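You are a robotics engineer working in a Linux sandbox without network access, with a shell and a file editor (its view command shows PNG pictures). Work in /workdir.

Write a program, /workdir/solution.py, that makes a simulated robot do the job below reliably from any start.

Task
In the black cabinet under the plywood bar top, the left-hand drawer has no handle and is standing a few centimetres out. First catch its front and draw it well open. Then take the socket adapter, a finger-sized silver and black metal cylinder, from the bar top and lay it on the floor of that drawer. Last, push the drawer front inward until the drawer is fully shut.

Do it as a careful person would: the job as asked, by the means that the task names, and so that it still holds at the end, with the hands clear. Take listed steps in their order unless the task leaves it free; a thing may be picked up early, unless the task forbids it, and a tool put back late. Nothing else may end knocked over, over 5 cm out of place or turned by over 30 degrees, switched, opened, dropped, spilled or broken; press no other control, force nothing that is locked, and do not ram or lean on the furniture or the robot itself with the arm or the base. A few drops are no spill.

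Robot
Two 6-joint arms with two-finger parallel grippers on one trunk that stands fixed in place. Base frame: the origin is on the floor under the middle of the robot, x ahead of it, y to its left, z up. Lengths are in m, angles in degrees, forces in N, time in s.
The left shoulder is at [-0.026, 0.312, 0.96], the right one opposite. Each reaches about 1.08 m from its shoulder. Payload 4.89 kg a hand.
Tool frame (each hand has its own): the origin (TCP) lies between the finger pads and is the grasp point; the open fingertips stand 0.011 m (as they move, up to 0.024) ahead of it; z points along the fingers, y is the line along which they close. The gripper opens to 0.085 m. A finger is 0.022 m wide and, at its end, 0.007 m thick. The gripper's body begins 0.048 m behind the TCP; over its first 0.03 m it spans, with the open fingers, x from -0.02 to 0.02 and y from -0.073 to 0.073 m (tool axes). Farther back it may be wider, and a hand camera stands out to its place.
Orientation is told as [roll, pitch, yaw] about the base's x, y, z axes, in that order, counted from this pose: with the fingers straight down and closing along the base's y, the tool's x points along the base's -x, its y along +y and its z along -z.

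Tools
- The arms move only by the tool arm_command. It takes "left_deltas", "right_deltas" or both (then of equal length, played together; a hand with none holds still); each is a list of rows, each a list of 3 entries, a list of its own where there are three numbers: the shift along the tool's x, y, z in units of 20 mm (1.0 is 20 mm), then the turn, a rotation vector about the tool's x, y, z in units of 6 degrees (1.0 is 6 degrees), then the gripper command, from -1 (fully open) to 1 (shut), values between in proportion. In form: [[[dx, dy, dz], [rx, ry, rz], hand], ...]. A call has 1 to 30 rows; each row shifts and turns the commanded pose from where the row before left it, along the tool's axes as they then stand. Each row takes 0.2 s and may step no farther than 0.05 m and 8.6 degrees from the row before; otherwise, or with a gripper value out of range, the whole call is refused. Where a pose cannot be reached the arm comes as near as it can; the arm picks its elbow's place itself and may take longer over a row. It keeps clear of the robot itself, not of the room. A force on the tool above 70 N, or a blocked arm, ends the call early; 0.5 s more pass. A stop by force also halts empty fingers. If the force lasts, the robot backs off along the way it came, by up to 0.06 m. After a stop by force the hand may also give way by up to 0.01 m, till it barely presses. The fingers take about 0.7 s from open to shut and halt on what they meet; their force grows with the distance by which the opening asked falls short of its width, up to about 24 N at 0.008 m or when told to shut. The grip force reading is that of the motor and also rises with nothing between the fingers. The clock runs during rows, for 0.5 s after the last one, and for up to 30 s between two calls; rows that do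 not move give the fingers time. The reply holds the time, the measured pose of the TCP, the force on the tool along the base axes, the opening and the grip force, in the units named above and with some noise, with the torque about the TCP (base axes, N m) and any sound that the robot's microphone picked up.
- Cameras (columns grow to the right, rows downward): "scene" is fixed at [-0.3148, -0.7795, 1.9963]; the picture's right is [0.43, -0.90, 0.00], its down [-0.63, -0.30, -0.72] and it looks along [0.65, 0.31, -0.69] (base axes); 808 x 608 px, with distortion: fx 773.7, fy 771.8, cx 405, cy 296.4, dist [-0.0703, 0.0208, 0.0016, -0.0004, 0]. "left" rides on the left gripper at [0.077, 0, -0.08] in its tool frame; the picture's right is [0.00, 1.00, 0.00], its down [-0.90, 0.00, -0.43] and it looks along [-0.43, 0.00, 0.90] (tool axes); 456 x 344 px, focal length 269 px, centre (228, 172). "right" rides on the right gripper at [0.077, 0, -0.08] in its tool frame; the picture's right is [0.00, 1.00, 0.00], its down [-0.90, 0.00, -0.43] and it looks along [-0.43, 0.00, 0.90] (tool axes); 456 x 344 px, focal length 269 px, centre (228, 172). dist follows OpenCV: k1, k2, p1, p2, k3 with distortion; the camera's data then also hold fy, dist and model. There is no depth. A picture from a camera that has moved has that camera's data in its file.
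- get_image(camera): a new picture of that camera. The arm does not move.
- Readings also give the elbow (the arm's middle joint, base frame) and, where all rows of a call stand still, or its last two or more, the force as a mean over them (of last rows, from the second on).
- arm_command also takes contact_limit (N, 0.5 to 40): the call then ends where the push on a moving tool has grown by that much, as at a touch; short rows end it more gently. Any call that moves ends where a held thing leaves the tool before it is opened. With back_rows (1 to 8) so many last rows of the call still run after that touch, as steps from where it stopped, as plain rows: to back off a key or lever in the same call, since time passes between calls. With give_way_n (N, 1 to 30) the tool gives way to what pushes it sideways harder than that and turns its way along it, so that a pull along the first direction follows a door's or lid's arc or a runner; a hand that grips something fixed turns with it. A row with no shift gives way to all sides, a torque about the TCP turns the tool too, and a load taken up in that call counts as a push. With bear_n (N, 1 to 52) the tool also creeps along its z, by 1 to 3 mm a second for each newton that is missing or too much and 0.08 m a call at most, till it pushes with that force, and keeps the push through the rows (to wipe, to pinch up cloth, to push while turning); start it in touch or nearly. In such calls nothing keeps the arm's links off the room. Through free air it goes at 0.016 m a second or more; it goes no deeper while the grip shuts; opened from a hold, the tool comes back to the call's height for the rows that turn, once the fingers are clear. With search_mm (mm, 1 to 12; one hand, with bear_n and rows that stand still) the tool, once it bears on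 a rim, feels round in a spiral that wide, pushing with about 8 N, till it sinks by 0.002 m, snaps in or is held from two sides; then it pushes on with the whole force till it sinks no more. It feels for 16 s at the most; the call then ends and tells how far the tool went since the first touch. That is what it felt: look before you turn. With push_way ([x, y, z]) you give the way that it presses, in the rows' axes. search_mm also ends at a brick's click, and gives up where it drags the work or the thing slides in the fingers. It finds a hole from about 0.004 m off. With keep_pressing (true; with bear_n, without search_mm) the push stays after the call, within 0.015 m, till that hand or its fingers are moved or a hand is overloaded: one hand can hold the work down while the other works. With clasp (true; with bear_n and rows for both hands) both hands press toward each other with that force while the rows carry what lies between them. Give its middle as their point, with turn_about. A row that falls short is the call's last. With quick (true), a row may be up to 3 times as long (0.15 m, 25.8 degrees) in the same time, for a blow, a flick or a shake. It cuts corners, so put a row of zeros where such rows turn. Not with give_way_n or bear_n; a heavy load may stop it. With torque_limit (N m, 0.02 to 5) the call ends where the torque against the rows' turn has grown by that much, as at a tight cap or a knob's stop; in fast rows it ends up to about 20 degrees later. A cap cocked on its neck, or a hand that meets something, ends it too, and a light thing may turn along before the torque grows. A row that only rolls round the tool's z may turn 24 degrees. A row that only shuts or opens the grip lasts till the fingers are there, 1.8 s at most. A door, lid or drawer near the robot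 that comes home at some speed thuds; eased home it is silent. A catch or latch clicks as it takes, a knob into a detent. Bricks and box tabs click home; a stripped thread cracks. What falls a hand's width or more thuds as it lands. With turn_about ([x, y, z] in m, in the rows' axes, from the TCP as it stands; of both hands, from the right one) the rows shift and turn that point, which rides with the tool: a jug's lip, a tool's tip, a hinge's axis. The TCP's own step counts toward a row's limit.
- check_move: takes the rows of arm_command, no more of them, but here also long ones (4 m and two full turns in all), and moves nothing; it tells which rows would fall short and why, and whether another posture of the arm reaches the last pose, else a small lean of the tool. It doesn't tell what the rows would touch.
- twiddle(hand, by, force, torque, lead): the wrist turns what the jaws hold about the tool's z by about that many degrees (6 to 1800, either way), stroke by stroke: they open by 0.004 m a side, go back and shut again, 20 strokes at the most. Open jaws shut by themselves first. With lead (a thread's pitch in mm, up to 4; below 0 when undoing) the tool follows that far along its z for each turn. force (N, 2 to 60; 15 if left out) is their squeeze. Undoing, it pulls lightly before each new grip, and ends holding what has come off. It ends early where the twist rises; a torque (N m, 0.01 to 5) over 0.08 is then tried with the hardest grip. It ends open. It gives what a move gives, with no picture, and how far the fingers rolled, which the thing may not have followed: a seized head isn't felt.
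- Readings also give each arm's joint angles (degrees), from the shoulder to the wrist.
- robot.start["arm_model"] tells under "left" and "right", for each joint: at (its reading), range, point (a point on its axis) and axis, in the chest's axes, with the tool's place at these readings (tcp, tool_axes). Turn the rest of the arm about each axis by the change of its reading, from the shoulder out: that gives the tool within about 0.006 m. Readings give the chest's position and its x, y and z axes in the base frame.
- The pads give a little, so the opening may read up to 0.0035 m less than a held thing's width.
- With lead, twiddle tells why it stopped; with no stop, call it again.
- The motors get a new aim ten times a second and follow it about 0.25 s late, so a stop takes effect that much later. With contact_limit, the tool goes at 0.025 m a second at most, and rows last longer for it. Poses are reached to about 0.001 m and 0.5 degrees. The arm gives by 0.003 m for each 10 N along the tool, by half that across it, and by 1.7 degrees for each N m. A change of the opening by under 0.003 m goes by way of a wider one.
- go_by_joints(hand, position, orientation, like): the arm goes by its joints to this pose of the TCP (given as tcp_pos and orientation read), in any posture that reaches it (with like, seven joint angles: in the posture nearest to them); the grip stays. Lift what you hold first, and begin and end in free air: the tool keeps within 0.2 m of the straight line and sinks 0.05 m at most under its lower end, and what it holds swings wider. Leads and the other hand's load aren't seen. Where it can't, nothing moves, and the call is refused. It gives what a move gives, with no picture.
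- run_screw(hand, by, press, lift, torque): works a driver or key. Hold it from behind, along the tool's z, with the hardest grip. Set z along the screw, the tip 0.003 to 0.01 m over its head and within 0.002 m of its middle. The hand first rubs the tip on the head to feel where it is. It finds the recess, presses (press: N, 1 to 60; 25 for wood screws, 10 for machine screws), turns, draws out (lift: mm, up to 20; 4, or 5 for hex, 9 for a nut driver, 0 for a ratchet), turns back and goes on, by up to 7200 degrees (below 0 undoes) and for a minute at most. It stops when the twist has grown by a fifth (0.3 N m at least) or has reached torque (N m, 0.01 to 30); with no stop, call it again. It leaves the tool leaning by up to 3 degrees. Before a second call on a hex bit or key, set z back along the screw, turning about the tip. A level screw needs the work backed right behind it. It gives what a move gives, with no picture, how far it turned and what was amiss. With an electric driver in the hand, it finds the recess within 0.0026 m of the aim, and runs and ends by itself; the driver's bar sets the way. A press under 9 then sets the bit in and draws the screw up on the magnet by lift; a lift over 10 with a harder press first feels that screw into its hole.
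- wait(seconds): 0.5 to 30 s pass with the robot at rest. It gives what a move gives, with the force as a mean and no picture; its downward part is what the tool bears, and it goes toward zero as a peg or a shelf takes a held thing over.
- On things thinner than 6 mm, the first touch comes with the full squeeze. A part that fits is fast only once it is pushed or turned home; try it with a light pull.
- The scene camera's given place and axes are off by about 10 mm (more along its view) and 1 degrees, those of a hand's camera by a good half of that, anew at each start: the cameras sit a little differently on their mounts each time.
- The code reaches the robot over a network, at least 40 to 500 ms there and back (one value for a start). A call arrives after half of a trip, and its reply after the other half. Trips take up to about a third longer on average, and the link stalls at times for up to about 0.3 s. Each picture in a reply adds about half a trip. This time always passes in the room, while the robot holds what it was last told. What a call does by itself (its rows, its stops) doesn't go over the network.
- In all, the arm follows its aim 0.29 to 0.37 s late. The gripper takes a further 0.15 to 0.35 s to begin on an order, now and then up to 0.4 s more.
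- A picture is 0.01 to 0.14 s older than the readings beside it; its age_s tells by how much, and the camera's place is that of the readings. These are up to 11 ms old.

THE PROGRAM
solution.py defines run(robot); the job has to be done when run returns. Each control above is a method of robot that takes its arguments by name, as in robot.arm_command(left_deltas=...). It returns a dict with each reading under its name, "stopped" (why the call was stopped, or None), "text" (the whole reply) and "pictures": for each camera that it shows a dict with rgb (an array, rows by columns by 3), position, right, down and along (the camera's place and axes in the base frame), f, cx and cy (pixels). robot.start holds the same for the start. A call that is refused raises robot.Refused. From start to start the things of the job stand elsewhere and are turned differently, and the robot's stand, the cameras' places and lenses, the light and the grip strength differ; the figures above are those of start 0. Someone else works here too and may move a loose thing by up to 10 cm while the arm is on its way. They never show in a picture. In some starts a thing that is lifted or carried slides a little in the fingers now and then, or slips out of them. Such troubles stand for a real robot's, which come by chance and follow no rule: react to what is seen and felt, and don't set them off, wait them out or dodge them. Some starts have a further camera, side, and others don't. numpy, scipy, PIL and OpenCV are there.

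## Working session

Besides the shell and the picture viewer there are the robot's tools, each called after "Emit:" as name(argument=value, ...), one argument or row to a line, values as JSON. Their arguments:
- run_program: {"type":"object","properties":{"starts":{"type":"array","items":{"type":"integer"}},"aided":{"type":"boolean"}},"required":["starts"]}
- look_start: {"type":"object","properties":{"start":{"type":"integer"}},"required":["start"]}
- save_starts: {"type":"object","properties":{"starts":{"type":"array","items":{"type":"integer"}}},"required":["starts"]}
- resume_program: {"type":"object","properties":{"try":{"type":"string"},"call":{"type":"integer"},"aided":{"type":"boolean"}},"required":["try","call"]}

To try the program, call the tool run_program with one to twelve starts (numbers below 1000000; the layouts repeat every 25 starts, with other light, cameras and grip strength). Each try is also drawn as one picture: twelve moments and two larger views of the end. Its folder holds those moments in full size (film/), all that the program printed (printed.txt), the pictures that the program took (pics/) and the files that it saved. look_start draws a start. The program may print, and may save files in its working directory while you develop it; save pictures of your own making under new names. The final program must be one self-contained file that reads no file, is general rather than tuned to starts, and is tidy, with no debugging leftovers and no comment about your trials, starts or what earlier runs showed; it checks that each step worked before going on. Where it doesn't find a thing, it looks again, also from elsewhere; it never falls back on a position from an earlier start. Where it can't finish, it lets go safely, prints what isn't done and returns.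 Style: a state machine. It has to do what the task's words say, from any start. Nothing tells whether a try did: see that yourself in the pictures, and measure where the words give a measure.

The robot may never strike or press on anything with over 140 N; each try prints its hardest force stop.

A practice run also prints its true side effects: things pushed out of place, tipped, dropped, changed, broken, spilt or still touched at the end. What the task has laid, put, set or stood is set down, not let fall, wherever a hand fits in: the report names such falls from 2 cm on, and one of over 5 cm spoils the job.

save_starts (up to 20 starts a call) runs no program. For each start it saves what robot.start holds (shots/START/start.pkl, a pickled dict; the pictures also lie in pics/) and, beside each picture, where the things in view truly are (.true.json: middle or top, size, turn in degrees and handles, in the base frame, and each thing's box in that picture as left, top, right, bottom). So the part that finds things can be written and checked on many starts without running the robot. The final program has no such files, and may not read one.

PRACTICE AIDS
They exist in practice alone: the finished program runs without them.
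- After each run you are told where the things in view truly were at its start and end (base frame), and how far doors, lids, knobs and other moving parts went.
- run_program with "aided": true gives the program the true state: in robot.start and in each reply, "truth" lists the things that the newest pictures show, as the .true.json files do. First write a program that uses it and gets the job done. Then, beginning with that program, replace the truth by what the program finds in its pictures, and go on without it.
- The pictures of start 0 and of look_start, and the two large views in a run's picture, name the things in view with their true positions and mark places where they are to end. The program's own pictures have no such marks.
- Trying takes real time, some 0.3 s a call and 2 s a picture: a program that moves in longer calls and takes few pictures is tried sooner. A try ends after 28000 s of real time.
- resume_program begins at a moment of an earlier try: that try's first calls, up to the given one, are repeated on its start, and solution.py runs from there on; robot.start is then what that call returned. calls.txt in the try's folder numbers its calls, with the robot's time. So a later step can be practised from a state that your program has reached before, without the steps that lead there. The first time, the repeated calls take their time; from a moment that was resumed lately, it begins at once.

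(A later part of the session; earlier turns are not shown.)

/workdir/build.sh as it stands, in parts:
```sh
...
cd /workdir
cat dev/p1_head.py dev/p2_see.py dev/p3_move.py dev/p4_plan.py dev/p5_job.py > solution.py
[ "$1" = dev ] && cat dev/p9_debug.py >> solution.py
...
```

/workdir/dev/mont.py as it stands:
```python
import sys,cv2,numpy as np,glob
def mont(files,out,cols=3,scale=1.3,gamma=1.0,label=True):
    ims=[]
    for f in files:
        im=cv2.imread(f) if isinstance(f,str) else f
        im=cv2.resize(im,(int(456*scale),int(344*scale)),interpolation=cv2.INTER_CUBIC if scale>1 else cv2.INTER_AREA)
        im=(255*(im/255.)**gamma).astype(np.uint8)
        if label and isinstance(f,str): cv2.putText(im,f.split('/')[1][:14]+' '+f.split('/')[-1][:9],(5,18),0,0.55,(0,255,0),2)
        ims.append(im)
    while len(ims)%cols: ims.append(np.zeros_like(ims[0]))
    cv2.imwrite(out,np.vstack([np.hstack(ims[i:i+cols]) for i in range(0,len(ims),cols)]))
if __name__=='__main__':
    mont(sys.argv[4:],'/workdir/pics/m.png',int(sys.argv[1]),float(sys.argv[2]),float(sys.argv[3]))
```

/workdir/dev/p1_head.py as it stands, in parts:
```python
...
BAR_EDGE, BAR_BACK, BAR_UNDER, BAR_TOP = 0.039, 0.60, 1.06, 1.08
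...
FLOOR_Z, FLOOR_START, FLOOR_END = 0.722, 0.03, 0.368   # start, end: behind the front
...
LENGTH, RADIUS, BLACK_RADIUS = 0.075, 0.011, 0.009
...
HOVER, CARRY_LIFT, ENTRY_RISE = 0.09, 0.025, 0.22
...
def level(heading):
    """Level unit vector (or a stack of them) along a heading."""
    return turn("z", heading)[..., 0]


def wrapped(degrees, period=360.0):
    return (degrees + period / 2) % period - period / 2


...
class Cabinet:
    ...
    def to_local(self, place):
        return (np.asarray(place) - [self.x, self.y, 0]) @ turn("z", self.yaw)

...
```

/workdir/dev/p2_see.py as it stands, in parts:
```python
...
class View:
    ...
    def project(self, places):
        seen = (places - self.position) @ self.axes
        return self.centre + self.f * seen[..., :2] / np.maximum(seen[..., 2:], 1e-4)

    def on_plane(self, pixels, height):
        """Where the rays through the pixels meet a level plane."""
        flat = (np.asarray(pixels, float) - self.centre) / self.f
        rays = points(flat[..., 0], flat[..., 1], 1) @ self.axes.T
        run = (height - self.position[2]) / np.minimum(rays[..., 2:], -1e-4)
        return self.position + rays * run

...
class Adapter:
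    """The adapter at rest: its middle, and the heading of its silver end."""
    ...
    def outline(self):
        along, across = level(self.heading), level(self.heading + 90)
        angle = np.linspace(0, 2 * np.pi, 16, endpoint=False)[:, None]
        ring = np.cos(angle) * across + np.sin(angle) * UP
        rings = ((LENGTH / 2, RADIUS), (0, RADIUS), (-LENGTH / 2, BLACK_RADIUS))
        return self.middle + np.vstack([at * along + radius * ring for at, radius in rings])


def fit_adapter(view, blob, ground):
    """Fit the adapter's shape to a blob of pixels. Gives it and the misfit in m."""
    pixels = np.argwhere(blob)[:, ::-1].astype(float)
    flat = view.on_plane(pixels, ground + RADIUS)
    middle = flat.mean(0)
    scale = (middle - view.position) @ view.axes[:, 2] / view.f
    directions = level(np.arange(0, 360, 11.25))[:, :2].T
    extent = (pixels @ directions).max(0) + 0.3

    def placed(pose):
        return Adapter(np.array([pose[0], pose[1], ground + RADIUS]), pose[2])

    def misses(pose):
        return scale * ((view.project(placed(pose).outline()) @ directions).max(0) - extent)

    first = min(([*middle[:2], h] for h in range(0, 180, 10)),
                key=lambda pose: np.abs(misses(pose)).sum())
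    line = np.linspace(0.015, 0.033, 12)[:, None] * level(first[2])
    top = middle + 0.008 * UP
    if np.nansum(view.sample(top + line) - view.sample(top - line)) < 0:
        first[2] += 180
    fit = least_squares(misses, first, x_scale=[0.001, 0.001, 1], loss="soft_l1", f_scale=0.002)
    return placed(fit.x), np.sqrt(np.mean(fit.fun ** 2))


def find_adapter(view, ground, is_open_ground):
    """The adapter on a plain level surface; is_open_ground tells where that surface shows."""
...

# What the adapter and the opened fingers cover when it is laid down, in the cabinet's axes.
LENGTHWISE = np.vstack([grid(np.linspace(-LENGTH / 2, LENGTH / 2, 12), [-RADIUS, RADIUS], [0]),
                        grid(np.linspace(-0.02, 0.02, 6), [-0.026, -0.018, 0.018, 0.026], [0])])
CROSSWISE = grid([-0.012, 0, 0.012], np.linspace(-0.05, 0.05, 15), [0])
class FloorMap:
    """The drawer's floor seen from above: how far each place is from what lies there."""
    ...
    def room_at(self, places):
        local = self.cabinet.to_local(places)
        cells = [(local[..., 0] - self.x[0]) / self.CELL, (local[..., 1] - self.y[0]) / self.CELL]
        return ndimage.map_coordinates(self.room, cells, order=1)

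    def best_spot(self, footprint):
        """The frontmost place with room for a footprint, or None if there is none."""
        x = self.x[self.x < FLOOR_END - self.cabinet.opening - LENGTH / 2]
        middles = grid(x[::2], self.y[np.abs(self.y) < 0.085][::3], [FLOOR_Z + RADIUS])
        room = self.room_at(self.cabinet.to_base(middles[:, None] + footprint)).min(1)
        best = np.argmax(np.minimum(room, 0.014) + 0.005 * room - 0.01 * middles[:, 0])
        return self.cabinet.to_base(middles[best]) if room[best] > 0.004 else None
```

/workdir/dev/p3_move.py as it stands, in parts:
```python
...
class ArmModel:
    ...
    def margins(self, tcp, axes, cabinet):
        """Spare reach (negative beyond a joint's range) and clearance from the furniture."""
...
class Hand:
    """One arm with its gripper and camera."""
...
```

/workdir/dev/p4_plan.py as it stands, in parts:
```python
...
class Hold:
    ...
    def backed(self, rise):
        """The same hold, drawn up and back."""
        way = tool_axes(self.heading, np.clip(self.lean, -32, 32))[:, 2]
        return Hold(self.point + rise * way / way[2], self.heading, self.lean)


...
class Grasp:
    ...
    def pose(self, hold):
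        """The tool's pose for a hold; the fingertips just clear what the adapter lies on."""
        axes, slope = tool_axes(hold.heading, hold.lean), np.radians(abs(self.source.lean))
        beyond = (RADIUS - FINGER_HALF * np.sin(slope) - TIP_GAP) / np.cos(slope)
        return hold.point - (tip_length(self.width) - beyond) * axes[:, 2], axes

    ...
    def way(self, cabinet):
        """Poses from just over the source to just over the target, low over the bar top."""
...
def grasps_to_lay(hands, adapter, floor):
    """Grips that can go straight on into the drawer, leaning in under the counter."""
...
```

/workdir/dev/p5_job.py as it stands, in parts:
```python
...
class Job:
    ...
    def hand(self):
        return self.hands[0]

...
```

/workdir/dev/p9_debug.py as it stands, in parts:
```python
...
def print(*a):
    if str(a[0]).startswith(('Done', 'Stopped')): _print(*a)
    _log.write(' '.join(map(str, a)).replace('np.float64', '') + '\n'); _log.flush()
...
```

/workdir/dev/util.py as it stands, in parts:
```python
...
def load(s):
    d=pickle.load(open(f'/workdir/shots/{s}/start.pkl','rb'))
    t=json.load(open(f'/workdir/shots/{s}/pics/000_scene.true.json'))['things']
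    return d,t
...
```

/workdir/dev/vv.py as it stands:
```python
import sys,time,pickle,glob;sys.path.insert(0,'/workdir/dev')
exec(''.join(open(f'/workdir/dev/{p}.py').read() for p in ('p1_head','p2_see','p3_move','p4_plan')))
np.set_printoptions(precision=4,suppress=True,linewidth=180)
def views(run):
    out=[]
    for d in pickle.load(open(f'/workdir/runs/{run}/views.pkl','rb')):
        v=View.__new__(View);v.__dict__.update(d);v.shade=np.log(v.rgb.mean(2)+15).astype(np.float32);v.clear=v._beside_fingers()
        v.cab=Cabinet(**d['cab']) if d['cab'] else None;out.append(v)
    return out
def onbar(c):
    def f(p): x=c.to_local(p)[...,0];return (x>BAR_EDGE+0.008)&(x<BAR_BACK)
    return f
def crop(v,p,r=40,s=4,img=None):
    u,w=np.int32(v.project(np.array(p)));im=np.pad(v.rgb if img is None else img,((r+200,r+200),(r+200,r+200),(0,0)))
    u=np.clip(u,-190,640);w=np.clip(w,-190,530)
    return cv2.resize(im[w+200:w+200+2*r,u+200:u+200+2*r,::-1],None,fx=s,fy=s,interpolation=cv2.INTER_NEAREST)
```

```bash
cd /workdir && for s in 6 8 20; do echo "#### $s"; sed -n '/== find_adapter/,/== push_shut/p' runs/008_start$s/log.txt | cut -c1-230 | sed 's/array//g' | grep -v "^   view" ; done
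```

```text
#### 6
== find_adapter
   r 9  at [-0.1909  0.0009  1.3299] F [-0.4, -0.5, 1.3] w 0.085 t 57.8   
   r 8  at [-0.0806 -0.0009  1.3308] F [-0.6, 0.5, 0.0] w 0.085 t 60.4   
    find_adapter Adapter(middle=([ 1.029, -0.298,  1.091]), heading=(101.13738634827367)) 0.1s
== hover
   r 13  at [ 0.247  -0.1919  1.189 ] F [0.1, -1.2, 0.3] w 0.085 t 64.4   
    find_adapter Adapter(middle=([ 1.0268, -0.2956,  1.091 ]), heading=(279.4936873723442)) 0.1s
    right 0.075 Hold(point=([ 1.029, -0.298,  1.091]), heading=(371.13738634827365), lean=36) Hold(point=([ 0.6806, -0.1723,  0.733 ]), heading=(4.440892098500626e-16), lean=30) [-0.0395 -0.055   0.733 ]
== hover
   r 3  at [ 0.245  -0.1885  1.1899] F [-0.3, -0.2, 0.0] w 0.085 t 66.5   
    find_adapter Adapter(middle=([ 1.0266, -0.2958,  1.091 ]), heading=(280.2403358915571)) 0.1s
    right 0.075 Hold(point=([ 1.0266, -0.2958,  1.091 ]), heading=(370.2403358915571), lean=36) Hold(point=([ 0.6806, -0.1723,  0.733 ]), heading=(4.440892098500626e-16), lean=30) [-0.0395 -0.055   0.733 ]
== grip
   r 6  at [ 0.2764 -0.1847  1.1398] F [-0.3, -0.3, -0.2] w 0.085 t 69.1   
   r 5  at [ 0.2841 -0.182   1.1242] F [0.1, 0.2, 0.3] w 0.085 t 71.0   
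   r 12 4 at [ 0.3006 -0.1798  1.1002] F [0.3, 0.0, 0.2] w 0.085 t 74.3   
   r 1  at [ 0.2993 -0.1804  1.1057] F [-1.2, -0.3, 8.6] w 0.0 t 76.9   
   r 2  at [ 0.2993 -0.1804  1.1057] F [-1.4, -0.9, 9.1] w 0.0 t 78.2   
   r 1  at [ 0.2992 -0.1805  1.1048] F [-0.3, 0.1, 0.2] w 0.0851 t 80.7   
   r 2  at [ 0.2992 -0.1805  1.1048] F [0.3, 1.3, 0.2] w 0.0851 t 82.0   
   r 8  at [ 0.2372 -0.1918  1.1902] F [0.1, -0.2, 0.2] w 0.0851 t 84.6   
   r 1  at [ 0.2373 -0.1917  1.1901] F [0.3, -0.2, 0.2] w 0.0851 t 85.7   
   r 2  at [ 0.2373 -0.1917  1.1901] F [-0.4, -0.2, 0.2] w 0.0851 t 87.0   
== hover
   r 3  at [ 0.2442 -0.1895  1.1891] F [-1.4, 0.3, 0.2] w 0.0851 t 88.6   
    find_adapter Adapter(middle=([ 0.9996, -0.3724,  1.091 ]), heading=(86.79471314188984)) 0.1s
    right 0.075 Hold(point=([ 1.0266, -0.2958,  1.091 ]), heading=(370.2403358915571), lean=36) Hold(point=([ 0.6806, -0.1723,  0.733 ]), heading=(4.440892098500626e-16), lean=30) [-0.0395 -0.055   0.733 ]
== hover
   r 4  at [ 0.2218 -0.2514  1.1896] F [0.3, 0.4, -0.3] w 0.0851 t 90.9   
    find_adapter Adapter(middle=([ 0.9991, -0.3726,  1.091 ]), heading=(84.93755032398971)) 0.1s
    right 0.075 Hold(point=([ 0.9991, -0.3726,  1.091 ]), heading=(354.9375503239897), lean=30) Hold(point=([ 0.6806, -0.1723,  0.733 ]), heading=(4.440892098500626e-16), lean=30) [-0.0395 -0.055   0.733 ]
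== grip
   r 6  at [ 0.2519 -0.2534  1.1406] F [0.2, -0.3, -0.3] w 0.0851 t 93.5   
   r 5  at [ 0.2598 -0.2536  1.1243] F [0.0, -0.6, 0.0] w 0.0851 t 95.4   
   r 12 4 at [ 0.2745 -0.2543  1.0995] F [0.6, 0.7, 0.4] w 0.0851 t 98.7   
   r 1  at [ 0.2744 -0.2543  1.0997] F [0.4, 0.9, 0.0] w 0.0752 t 100.9   
   r 2  at [ 0.2744 -0.2542  1.0997] F [0.3, 0.3, -0.2] w 0.0752 t 102.3   
== carry
   r 5  at [ 0.2597 -0.2534  1.1235] F [0.1, 0.2, -0.7] w 0.0752 t 104.2   
   r 41  at [-0.0585 -0.0563  0.7668] F [-0.6, -0.1, -1.0] w 0.0752 t 114.3   
== set_down
   r 15 3 at [-0.0444 -0.055   0.7416] F [-0.3, 0.8, 0.3] w 0.0752 t 118.0 stopped in row 15 (right hand): the force on the tool changed by as much as was asked; the commanded pose now   
   r 1  at [-0.0445 -0.055   0.7415] F [0.1, 0.0, -0.5] w 0.0853 t 119.5   
   r 2  at [-0.0445 -0.055   0.7416] F [0.6, -0.2, -0.5] w 0.0853 t 120.8   
   r 15  at [-0.1733 -0.0557  0.9622] F [0.3, -0.1, 0.1] w 0.0853 t 124.7   
   r 1  at [-0.1732 -0.0557  0.9621] F [-0.2, -0.9, -1.0] w 0.0853 t 126.0   
   r 2  at [-0.1732 -0.0557  0.9621] F [-0.1, -0.4, 0.2] w 0.0853 t 127.3   
== check_drawer
   r 8  at [-0.1905  0.0008  1.0796] F [0.0, -0.7, 0.1] w 0.0853 t 129.8   
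    find_adapter Adapter(middle=([ 0.6837, -0.172 ,  0.733 ]), heading=(271.466388189365)) 0.1s
== push_shut
#### 8
== find_adapter
   l 9  at [-0.191   0.0011  1.2828] F [0.1, -0.3, -1.1] w 0.0854 t 60.1   ['left hand out of reach, approached as far as the arm can: row 6 (row 6: joint 3 at its end (1 is at the shoulder); short by 0.012 m and 0.0 degrees)']
   l 8  at [-0.0788  0.0014  1.3294] F [-0.2, 0.2, 0.8] w 0.0854 t 62.8   
    find_adapter Adapter(middle=([ 1.0134, -0.1032,  1.091 ]), heading=(211.36098098191528)) 0.1s
== hover
   l 18  at [-0.4687  0.4596  1.3019] F [0.3, 0.0, 0.7] w 0.0854 t 68.1   
   r 16  at [-0.0631 -0.1995  1.1969] F [0.0, 0.4, 0.5] w 0.0853 t 72.3   
    fit_mount [-0.0028 -0.008   0.0066  0.0003  0.0003  0.0043] 0.4s
   r 8  at [ 0.1793 -0.1838  1.1985] F [0.0, 0.6, -0.6] w 0.0853 t 75.9   
    find_adapter Adapter(middle=([ 1.0074, -0.1086,  1.091 ]), heading=(215.9253637561796)) 0.1s
    right 0.022 Hold(point=([ 0.9993, -0.1145,  1.091 ]), heading=(395.92536375617965), lean=38) Hold(point=([ 0.724 , -0.0394,  0.733 ]), heading=(0.07999999999999974), lean=38) [-0.0471 -0.079   0.733 ]
== grip
   r 6  at [ 0.1973 -0.1758  1.1469] F [0.7, 0.6, 0.2] w 0.0853 t 78.7   
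   r 5  at [ 0.2048 -0.1703  1.1309] F [0.5, -0.2, -0.4] w 0.0853 t 80.7   
   r 12 4 at [ 0.2175 -0.163   1.1085] F [1.0, 0.6, 0.7] w 0.0853 t 84.2   
   r 1  at [ 0.2175 -0.1629  1.1087] F [0.7, 0.2, -0.5] w 0.022 t 86.4   
   r 2  at [ 0.2175 -0.1629  1.1087] F [-0.4, -0.1, 0.0] w 0.022 t 87.8   
== carry
   r 5  at [ 0.2055 -0.1699  1.1324] F [0.7, 0.7, -1.0] w 0.022 t 89.8   
   r 42  at [-0.076  -0.0802  0.7756] F [0.2, -1.0, -0.1] w 0.022 t 100.3   
== set_down
   r 16 3 at [-0.0621 -0.0787  0.7509] F [-0.2, 0.6, 0.6] w 0.022 t 104.2 stopped in row 15 (right hand): the force on the tool changed by as much as was asked; the commanded pose now   
   r 1  at [-0.0622 -0.0786  0.7508] F [-0.9, -0.6, 0.6] w 0.0396 t 105.8   
   r 2  at [-0.0622 -0.0786  0.7509] F [-0.3, -0.7, -0.2] w 0.0396 t 107.2   
   r 17  at [-0.2355 -0.0799  0.9708] F [0.2, 0.0, -0.2] w 0.0396 t 111.7   
   r 1  at [-0.2363 -0.0801  0.9708] F [0.6, 0.3, -1.1] w 0.0852 t 113.8   
   r 2  at [-0.2363 -0.0801  0.9708] F [1.3, -0.3, 0.1] w 0.0852 t 115.2   
== check_drawer
   r 9  at [-0.189   0.0001  1.0819] F [-0.9, 0.2, -0.5] w 0.0852 t 118.0   
    find_adapter Adapter(middle=([ 0.7386, -0.0441,  0.733 ]), heading=(354.6496609560116)) 0.2s
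== push_shut
#### 20
== find_adapter
   l 9  at [-0.1906  0.0009  1.3291] F [-0.8, -0.5, -0.3] w 0.0853 t 69.2   
   l 8  at [-0.0787  0.      1.3313] F [-1.7, -0.2, 0.3] w 0.0853 t 71.5   
    find_adapter Adapter(middle=([ 0.9282, -0.0444,  1.091 ]), heading=(112.3585396739371)) 0.1s
== hover
   l 16  at [-0.4643  0.3657  1.2994] F [-0.2, 0.0, 0.5] w 0.0853 t 76.1   
   r 21  at [ 0.1086 -0.2054  1.1863] F [0.1, -1.0, 0.0] w 0.0853 t 81.1   
    find_adapter Adapter(middle=([ 0.9296, -0.0468,  1.091 ]), heading=(289.5845649236704)) 0.1s
    right 0.075 Hold(point=([ 0.9282, -0.0444,  1.091 ]), heading=(382.3585396739371), lean=30) Hold(point=([0.7214, 0.0875, 0.733 ]), heading=(0.25999999999999984), lean=30) [-0.0443 -0.049   0.733 ]
== hover
   r 3  at [ 0.1106 -0.2033  1.1895] F [-0.2, 0.2, 0.4] w 0.0853 t 83.1   
    find_adapter Adapter(middle=([ 0.9295, -0.0467,  1.091 ]), heading=(288.709752491915)) 0.1s
    right 0.075 Hold(point=([ 0.9295, -0.0467,  1.091 ]), heading=(378.709752491915), lean=30) Hold(point=([0.7214, 0.0875, 0.733 ]), heading=(0.25999999999999984), lean=30) [-0.0443 -0.049   0.733 ]
== grip
   r 6  at [ 0.1366 -0.1934  1.1397] F [0.4, -0.2, -0.1] w 0.0853 t 85.5   
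   r 5  at [ 0.1447 -0.1905  1.1241] F [-0.1, 0.2, -0.1] w 0.0853 t 87.3   
   r 12 4 at [ 0.1583 -0.1859  1.0991] F [0.7, 0.8, -0.4] w 0.0853 t 90.5   
   r 1  at [ 0.158  -0.1858  1.0996] F [0.4, 0.5, -0.9] w 0.075 t 92.5   
   r 2  at [ 0.158  -0.1858  1.0996] F [0.0, -0.5, 0.0] w 0.075 t 93.7   
== carry
   r 5  at [ 0.1449 -0.1903  1.1234] F [0.7, -0.6, -1.3] w 0.075 t 95.5   
   r 42  at [-0.0624 -0.0488  0.7666] F [-0.9, 0.3, -1.0] w 0.075 t 105.5   
== set_down
   r 15 3 at [-0.0499 -0.0492  0.7415] F [-0.3, -0.1, 1.5] w 0.075 t 109.5 stopped in row 15 (right hand): the force on the tool changed by as much as was asked; the commanded pose now   
   r 1  at [-0.0499 -0.0492  0.7415] F [-0.3, -0.1, 1.2] w 0.0853 t 110.9   
   r 2  at [-0.0499 -0.0492  0.7415] F [-0.6, 0.0, 0.6] w 0.0853 t 112.1   
   r 15  at [-0.1777 -0.0501  0.9616] F [-0.9, -0.9, 0.7] w 0.0853 t 115.9   
   r 1  at [-0.1776 -0.0501  0.9614] F [-0.2, -0.8, 0.1] w 0.0853 t 116.9   
   r 2  at [-0.1776 -0.0501  0.9615] F [-0.2, -0.3, 1.1] w 0.0853 t 118.1   
== check_drawer
   r 8  at [-0.1899 -0.0003  1.0805] F [0.2, 0.1, -0.6] w 0.0853 t 120.5   
    find_adapter Adapter(middle=([0.7194, 0.0888, 0.733 ]), heading=(90.59694667013092)) 0.4s
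== push_shut
```

```bash
cd /workdir && cat > dev/t5.py <<'EOF'
exec(open('dev/vv.py').read())
from util import load
class R: pass
for s,ad in ((4,Adapter(np.array([0.9979,-0.063,1.091]),180)),(18,Adapter(np.array([0.944,0.3365,1.091]),191))):
    V=views(f'008_start{s}');T=V[4].cab;F=FloorMap(V[4],T);print(T,[F.best_spot(f) is not None and T.to_local(F.best_spot(f)) for f in (LENGTHWISE,CROSSWISE)])
    r=R();r.start=load(s)[0];hands=[Hand(r,'left'),Hand(r,'right')]
    for c,g in grasps_to_lay(hands,ad,F):
        if g.width>0.05 or abs(wrapped(g.source.heading))>90: continue
        poses=[g.pose(g.source),g.pose(g.source.backed(HOVER)),*g.way(T),g.pose(g.target)]
        sp,cl=g.hand.model.margins(*map(np.array,zip(*poses)),T)
        print(g.hand.side,g.source.lean,(sp*1000).round().astype(int),(cl*1000).round().astype(int))
EOF
python3 dev/t5.py
```

```text
Cabinet(x=np.float64(0.8685645436813441), y=np.float64(0.13665714974721543), yaw=np.float64(0.07999999999999854), opening=np.float64(0.3517771471881711)) [array([-0.0378, -0.085 ,  0.733 ]), array([-0.0378, -0.043 ,  0.733 ])]
left 26 [-89 -91 -88 -74 -60 -46 -33 -20  -7 167 238 186 175] [ 64 156  91  91  91  91  91  91  91 236 160  11   2]
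left 29 [-77 -74 -75 -61 -47 -33 -20  -7   6 190 261 196 183] [ 60 155  89  89  89  89  89  89  90 252 147  10   2]
left 32 [-66 -57 -62 -48 -34 -21  -8   5  18 213 283 205 190] [ 57 154  86  87  87  87  87  88  88 269 136   8   2]
left 35 [-55 -46 -51 -37 -23  -9   4  17  30 225 293 212 196] [ 54 152  83  85  85  85  86  86  87 272 129   7   2]
left 38 [-44 -34 -40 -26 -12   2  15  28  41 236 303 218 202] [ 51 151  80  83  83  83  84  84  86 275 122   6   2]
right 26 [-34 -37 -34 -36 -38 -41 -44 -48 -52 112 177 130 119] [ 64 156  91  91  91  91  91  91  91 236 160  11   2]
right 29 [-22 -19 -20 -22 -25 -28 -32 -36 -40 133 198 139 127] [ 60 155  89  89  89  89  89  89  90 252 147  10   2]
right 32 [-10  -1  -6  -9 -12 -16 -20 -24 -29 154 219 148 133] [ 57 154  86  87  87  87  87  88  88 269 136   8   2]
right 35 [  2  11   6   3   0  -4  -8 -13 -17 165 228 154 139] [ 54 152  83  85  85  85  86  86  87 272 129   7   2]
right 38 [ 13  23  17  14  11   7   3  -2  -7 176 237 159 144] [ 51 151  80  83  83  83  84  84  86 275 122   6   2]
Cabinet(x=np.float64(0.8188919401190066), y=np.float64(0.13350534118032295), yaw=np.float64(-0.04000000000000026), opening=np.float64(0.3549887286047387)) [array([-0.045, -0.085,  0.733]), array([-0.045, -0.049,  0.733])]
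left 26 [ 76  68  75  74  70  64  56  46  33 205 281 235 223] [ 65 156  91  91  91  91  91  91  91 242 158  11   2]
left 29 [ 89  86  90  88  84  78  69  59  46 227 303 244 231] [ 61 154  89  89  89  89  89  89  90 259 146  10   2]
left 32 [102 105 104 102  98  91  82  71  58 249 325 253 238] [ 58 153  87  87  87  87  87  88  88 276 135   8   2]
left 35 [114 118 117 115 110 104  95  83  70 261 335 260 244] [ 55 151  84  85  85  85  85  86  87 279 128   7   2]
left 38 [126 131 129 127 122 116 106  95  81 273 345 266 249] [ 52 149  81  83  83  83  83  84  86 282 121   6   2]
right 26 [-194 -192 -192 -160 -128  -97  -67  -39  -12  150  220  178  167] [ 65 156  91  91  91  91  91  91  91 242 158  11   2]
right 29 [-183 -176 -180 -147 -116  -85  -55  -27    0  170  240  186  174] [ 61 154  89  89  89  89  89  89  90 259 146  10   2]
right 32 [-172 -160 -167 -135 -103  -73  -44  -15   11  190  259  195  181] [ 58 153  87  87  87  87  87  88  88 276 135   8   2]
right 35 [-161 -149 -157 -124  -93  -62  -33   -4   23  201  268  201  186] [ 55 151  84  85  85  85  85  86  87 279 128   7   2]
right 38 [-151 -138 -147 -114  -82  -52  -22    6   33  212  277  206  191] [ 52 149  81  83  83  83  83  84  86 282 121   6   2]
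```

```bash
cd /workdir && ls runs/008_start4/pics | sed -n 9,40p | grep png | tr '\n' ' '; python3 - <<'EOF'
exec(open('dev/vv.py').read())
from mont import mont
V=views('008_start4');W=views('008_start18');X=views('008_start6')
mont([v.rgb[...,::-1].copy() for v in (V[4],V[7],V[8],V[9],V[12],W[4],W[6],W[8],X[8])],'pics/m.png',3,1.0)
EOF
```

```text
004_left.png 006_left.png 009_left.png 022_left.png 025_left.png 028_left.png 032_right.png 035_right.png 045_right.png 048_right.png 050_right.png 069_right.png 072_right.png 074_right.png 077_right.png 096_right.png 
```

View /workdir/pics/m.png

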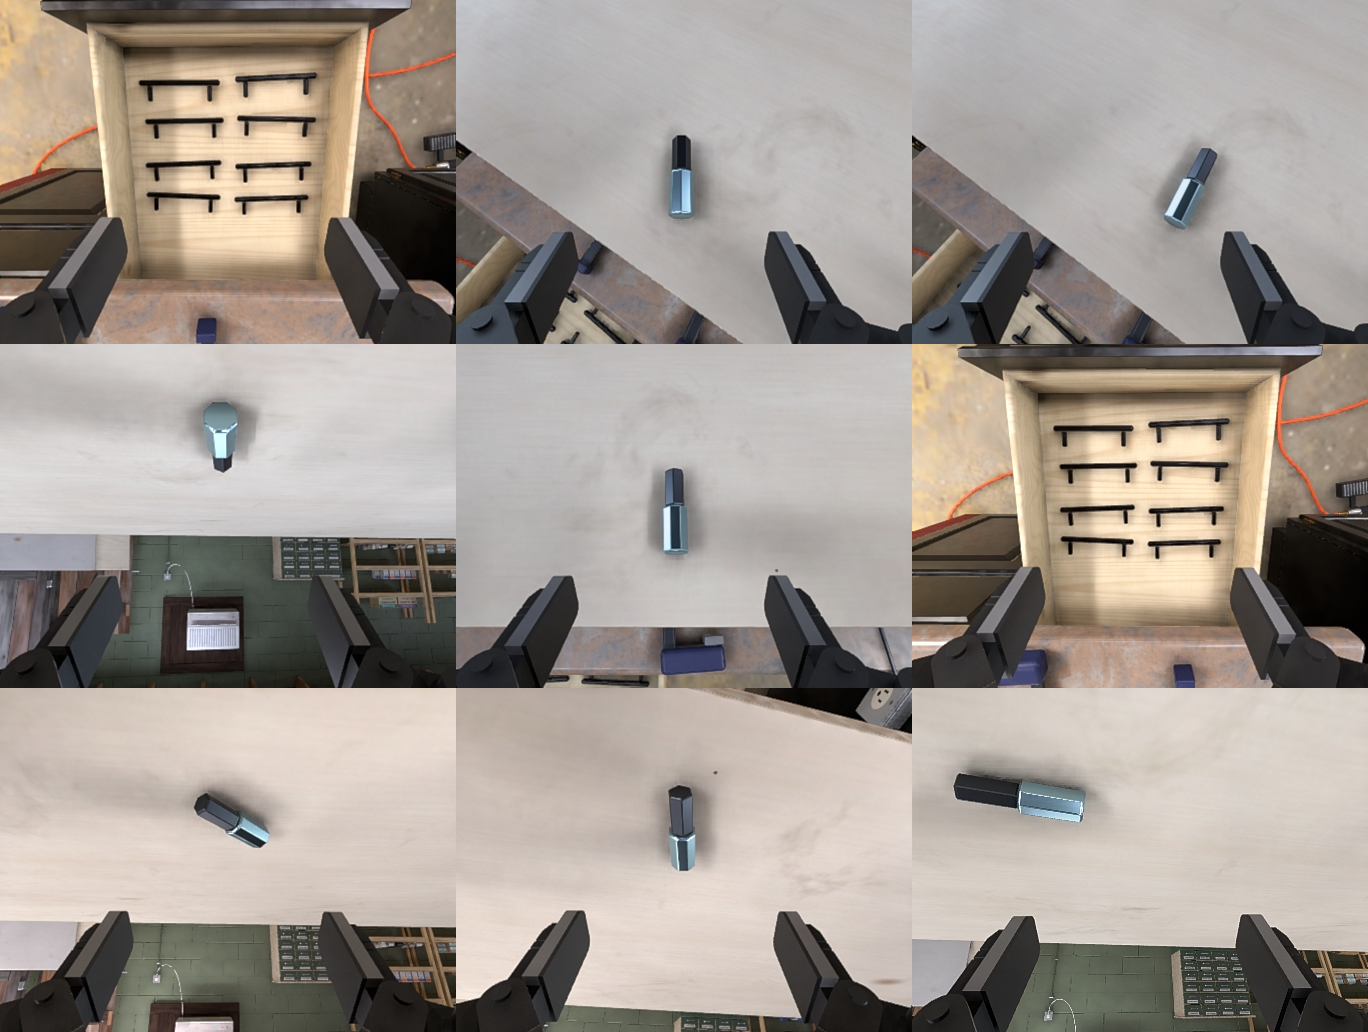

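```bash
cd /workdir && cat > dev/t6.py <<'EOF'
exec(open('dev/vv.py').read())
ims=[]
for run,idx in (('008_start0',(5,6,7)),('008_start4',(5,7,9)),('008_start5',(5,6,7)),('008_start6',(5,6,10)),('008_start8',(5,7,8)),('008_start17',(5,6,7)),('008_start18',(5,6,8)),('008_start20',(-4,-2,-1))):
    V=views(run)
    for i in idx:
        view=V[i];ground=BAR_TOP;reg=onbar(view.cab)
        if view.position[2]<1.2 and view.cab.to_local(view.position)[0]<-0.2:
            F=FloorMap([v for v in V if abs(v.position[2]-view.position[2])<0.01 and np.linalg.norm(v.position-view.position)<0.02][0],view.cab);ground=FLOOR_Z;reg=lambda p:F.room_at(p)>0.004
        a=find_adapter(view,ground,reg)
        if not a: print(run,i);continue
        rows, columns = np.indices(view.shade.shape)
        region = view.clear & reg(view.on_plane(np.dstack([columns, rows]), ground))
        filled = np.where(region[..., None], view.rgb, np.median(view.rgb[region], 0)).astype(np.uint8)
        change = np.log((cv2.medianBlur(filled, 121) + 10.0) / (filled + 10.0))
        dark = change.mean(2);bluish = change[..., 0] - change[..., 2]
        r=25 if np.linalg.norm(view.position-a.middle)>0.3 else 50 if np.linalg.norm(view.position-a.middle)>0.19 else 66
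        g=lambda m:np.dstack([np.clip(m,0,255)]*3).astype(np.uint8)
        ims.append(np.hstack([cv2.resize(crop(view,a.middle,r,4,im),(160,160)) for im in (None,g(dark*200+40),g(bluish*700+60))]))
while len(ims)%3: ims.append(ims[0]*0)
cv2.imwrite('pics/z.png',np.vstack([np.hstack(ims[i:i+3]) for i in range(0,len(ims),3)]))
EOF
python3 dev/t6.py
```

```text
(no output)
```

View /workdir/pics/z.png

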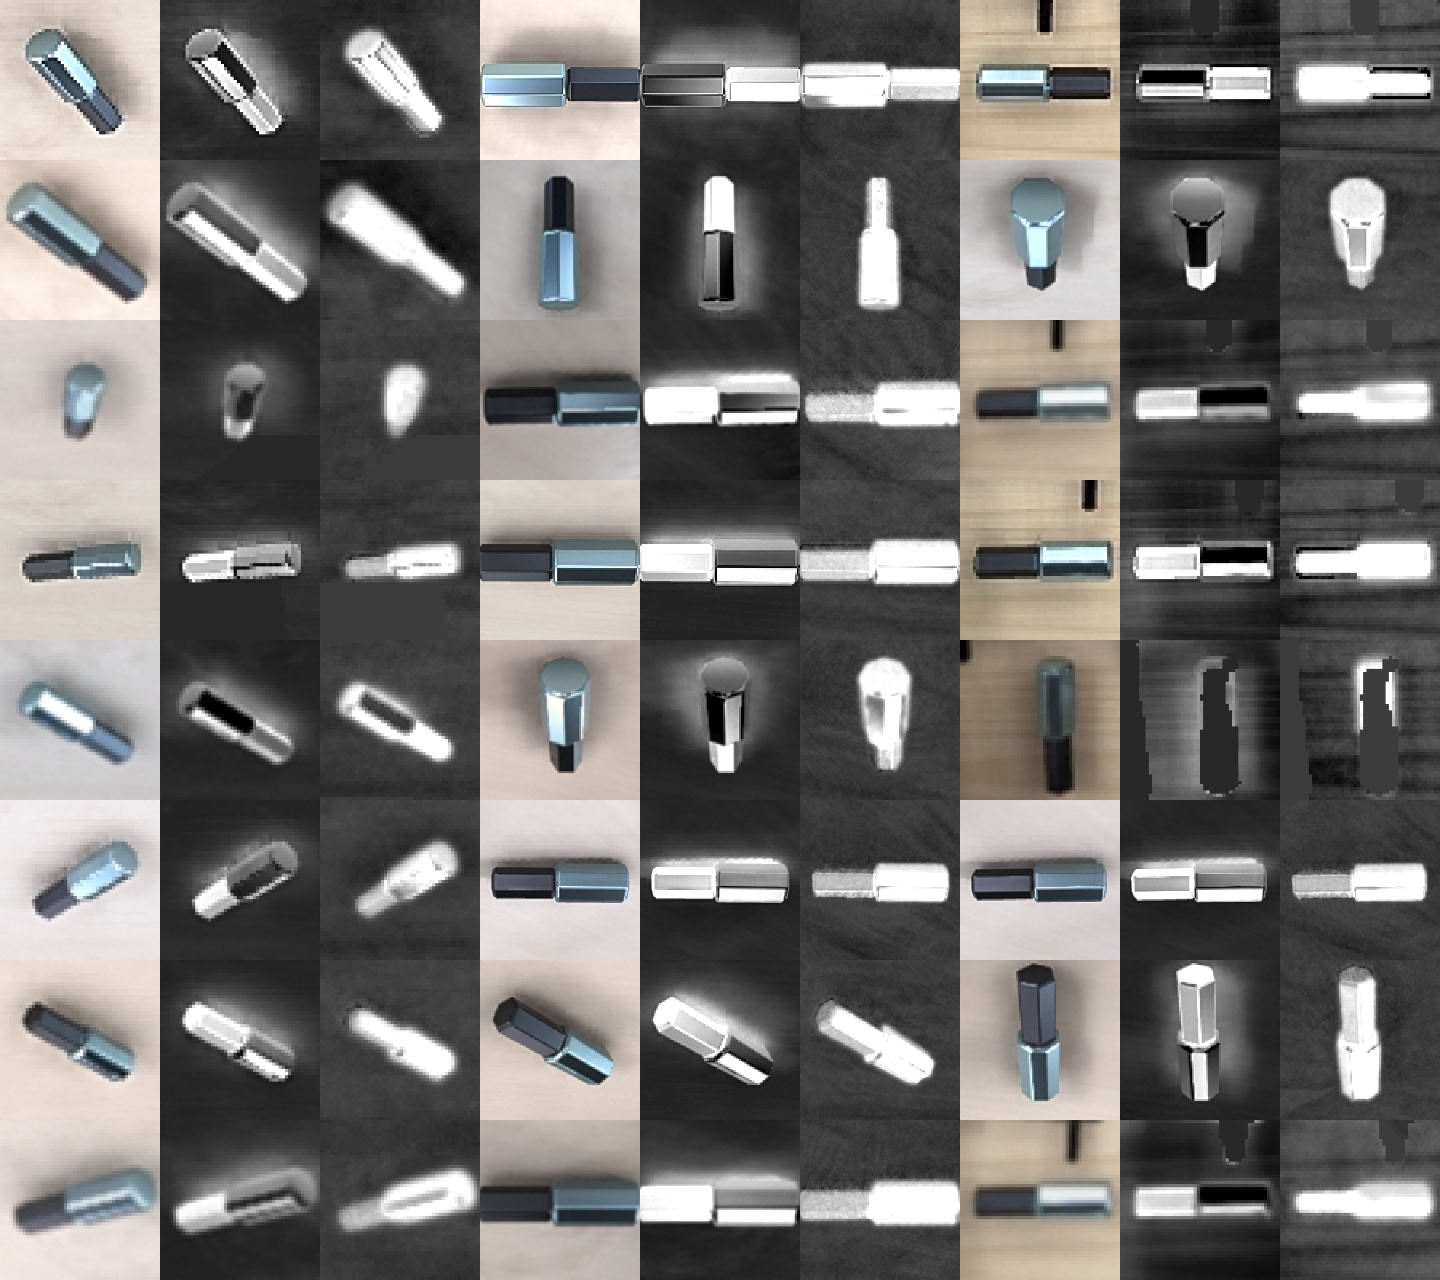

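```bash
cd /workdir && python3 - <<'EOF'
s=open('dev/p2_see.py').read()
i=s.index("def fit_adapter(");j=s.index("# What the adapter and the opened")
s=s[:i]+'''def fit_adapter(view, blob, ground, cyan):
    """Fit the adapter's shape to a blob of pixels. Gives it and the misfit in m."""
    pixels = np.argwhere(blob)[:, ::-1].astype(float)
    middle = view.on_plane(pixels, ground + RADIUS).mean(0)
    scale = (middle - view.position) @ view.axes[:, 2] / view.f
    directions = level(np.arange(0, 360, 11.25))[:, :2].T
    extent = (pixels @ directions).max(0)

    def placed(pose):
        return Adapter(np.array([pose[0], pose[1], ground + RADIUS]), pose[2])

    def misses(pose):
        miss = (view.project(placed(pose).outline()) @ directions).max(0) - extent
        return scale * (miss - np.clip(miss.mean(), -1, 1))

    first = min(([*middle[:2], h] for h in range(0, 180, 10)),
                key=lambda pose: np.abs(misses(pose)).sum())
    along = (view.on_plane(pixels, ground + RADIUS) - middle) @ level(first[2])
    if np.mean(np.sign(along) * (cyan[blob] - cyan[blob].mean())) < 0:
        first[2] += 180
    fit = least_squares(misses, first, x_scale=[0.001, 0.001, 1], loss="soft_l1", f_scale=0.001)
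    return placed(fit.x), np.sqrt(np.mean(fit.fun ** 2))


def find_adapter(view, ground, is_open_ground):
    """The adapter on a wooden surface; is_open_ground tells where that surface shows.

    Unlike its shadow, the metal is bluer than the wood, and its silver half greener too.
    """
    rows, columns = np.indices(view.shade.shape)
    region = view.clear & is_open_ground(view.on_plane(np.dstack([columns, rows]), ground))
    if region.sum() < 2000:
        return None
    filled = np.where(region[..., None], view.rgb, np.median(view.rgb[region], 0)).astype(np.uint8)
    change = np.log((filled + 10.0) / (cv2.medianBlur(filled, 121) + 10.0))
    red, green, blue = np.moveaxis(ndimage.gaussian_filter(change, (0.6, 0.6, 0)), 2, 0)
    marked = ndimage.binary_closing((blue - red > 0.11) | (green < -1.1), np.ones((3, 3)))
    labels, count = ndimage.label(marked, np.ones((3, 3)))
    best, least = None, 0.0025
    for label in range(1, count + 1):
        blob = labels == label
        if blob.sum() < 60 or np.percentile((green - red)[blob], 80) < 0.1:
            continue
        adapter, misfit = fit_adapter(view, blob, ground, green - red)
        if misfit < least:
            best, least = adapter, misfit
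    return best


'''+s[j:]
s=s.replace("""    def best_spot(self, footprint):
        \"\"\"The frontmost place with room for a footprint, or None if there is none.\"\"\"""","""    def best_spot(self, footprint, side=1):
        \"\"\"The frontmost place with room for a footprint, rather on one side; None if none.\"\"\"""")
s=s.replace("np.abs(self.y) < 0.085][::3]","np.abs(self.y) < 0.068][::3]")
s=s.replace("best = np.argmax(np.minimum(room, 0.014) + 0.005 * room - 0.01 * middles[:, 0])","best = np.argmax(np.minimum(room, 0.014) + middles @ [-0.01, 0.001 * side, 0])")
open('dev/p2_see.py','w').write(s)
EOF
cat > dev/t7.py <<'EOF'
exec(open('dev/vv.py').read())
from util import load
import re
fa=fit_adapter;last=[]
def fit_adapter(v,b,g,c):
    r=fa(v,b,g,c);last.append((int(b.sum()),round(1e3*r[1],1),round(np.percentile(c[b],80),2)));return r
for run in sys.argv[1:]:
    run=run.split('/')[-1];s=int(run.split('start')[1]);V=views(run)
    a=[x for x in load(s%25)[1] if 'adapter' in x['name']][0];P=np.array(a['centre'])
    for i,v in enumerate(V):
        if not v.cab or i<5 or i>12 or v.position[2]<1.15 or v.cab.to_local(v.position)[0]<-0.23 and v.position[2]<1.25: continue
        last.clear();r=find_adapter(v,BAR_TOP,onbar(v.cab))
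        print(run,i,'d %.2f'%np.linalg.norm(v.position-P),r and ((1e3*(r.middle-P)[:2]).round(1),round(float(wrapped(r.heading-a['yaw']-180)),1)),str(last).replace('np.float64',''))
EOF
python3 dev/t7.py runs/007_* runs/008_*
```

```text
007_start3 5 d 0.45 (array([2.4, 2.9]), -1.4) [(400, (0.9), (0.18))]
007_start3 6 d 0.20 (array([ 2.9, -0.4]), -0.3) [(2588, (0.7), (0.22))]
007_start5 5 d 0.61 (array([ 2.6, -3.2]), -1.0) [(210, (1.8), (0.19))]
007_start5 6 d 0.55 (array([ 4.4, -1.2]), 2.3) [(181, (1.9), (0.16))]
007_start5 7 d 0.69 (array([ 2.8, -6.3]), -3.2) [(241, (1.3), (0.2))]
007_start5 8 d 0.54 (array([4.8, 0.2]), 2.6) [(197, (1.7), (0.19))]
007_start5 9 d 0.68 None []
007_start5 10 d 0.64 None [(95, (7.1), (0.18))]
007_start5 11 d 0.76 None [(113, (6.4), (0.2))]
007_start5 12 d 0.62 (array([ 6.4, -0.9]), 1.8) [(153, (2.0), (0.18))]
008_start0 5 d 0.48 (array([ 6.4, -1.6]), 0.6) [(421, (0.7), (0.22))]
008_start0 6 d 0.21 (array([ 0.1, -1.9]), -0.3) [(2350, (0.9), (0.24))]
008_start17 5 d 0.49 (array([ 3.4, -0.4]), 2.3) [(333, (1.1), (0.19))]
008_start17 6 d 0.19 (array([0.1, 1.7]), -0.1) [(3197, (0.7), (0.22))]
008_start17 7 d 0.19 (array([0.1, 1.5]), 0.6) [(3041, (0.7), (0.22))]
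008_start18 5 d 0.49 (array([2. , 0.7]), -1.5) [(360, (0.9), (0.25))]
008_start18 6 d 0.22 (array([2.6, 0.1]), -1.4) [(1796, (0.6), (0.23))]
008_start18 7 d 0.52 (array([-78.5, 183.1]), -33.8) [(430, (0.8), (0.21))]
008_start18 8 d 0.31 (array([-79.9, 182.5]), -33.0) [(1956, (0.9), (0.22))]
008_start18 9 d 0.32 (array([-79.9, 182.3]), -33.1) [(1600, (0.9), (0.21))]
008_start18 10 d 0.52 (array([-83.5, 180.9]), -35.3) [(440, (0.8), (0.21))]
008_start18 11 d 0.32 (array([-83.9, 180.8]), -34.5) [(1918, (0.8), (0.22))]
008_start18 12 d 0.33 (array([-84.1, 180.7]), -34.7) [(1605, (0.8), (0.21))]
008_start20 7 d 0.47 (array([-0.9,  3.5]), 5.0) [(470, (1.9), (0.19))]
008_start20 8 d 0.20 (array([0.3, 1.5]), -0.1) [(2457, (1.1), (0.23))]
008_start20 9 d 0.20 (array([0.5, 1.3]), 0.6) [(2485, (1.1), (0.23))]
008_start4 5 d 0.42 (array([1.7, 0.6]), -1.8) [(548, (1.7), (0.21))]
008_start4 6 d 0.34 None [(192, (13.1), (0.18))]
008_start4 7 d 0.24 (array([-1.2, -0.8]), -0.5) [(1749, (1.2), (0.26))]
008_start4 8 d 0.24 (array([ 19.9, -52.2]), -27.3) [(1888, (0.9), (0.25))]
008_start4 9 d 0.20 (array([ 22.1, -51.7]), -27.2) [(1819, (0.9), (0.2))]
008_start4 10 d 0.21 (array([ 22.3, -52.3]), -27.8) [(1360, (0.9), (0.21))]
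008_start4 11 d 0.42 (array([ 11.9, -99.1]), -31.9) [(422, (1.2), (0.24))]
008_start4 12 d 0.25 (array([  9.3, -98.4]), -31.2) [(1864, (1.0), (0.26))]
008_start5 5 d 0.61 (array([ 1.9, -3.3]), -0.9) [(213, (1.9), (0.19))]
008_start5 6 d 0.21 (array([1. , 1.7]), -0.5) [(2552, (1.0), (0.22))]
008_start6 5 d 0.59 (array([ 3.2, -0.9]), 1.3) [(305, (1.3), (0.2))]
008_start6 6 d 0.21 (array([1.6, 0.3]), 0.6) [(2555, (0.7), (0.22))]
008_start6 7 d 0.21 (array([1.6, 0.3]), 0.5) [(2499, (0.7), (0.22))]
008_start6 8 d 0.21 (array([-25.6, -75.9]), -14.5) [(3797, (0.8), (0.24))]
008_start6 9 d 0.24 (array([-25.9, -75.8]), -15.1) [(2238, (0.9), (0.21))]
008_start8 5 d 0.53 (array([6.6, 2.3]), 0.8) [(337, (0.8), (0.19))]
008_start8 6 d 0.43 (array([36.2,  9.2]), 1.3) [(454, (0.5), (0.19))]
008_start8 7 d 0.21 (array([1.2, 1.7]), 0.6) [(1700, (0.8), (0.22))]
```

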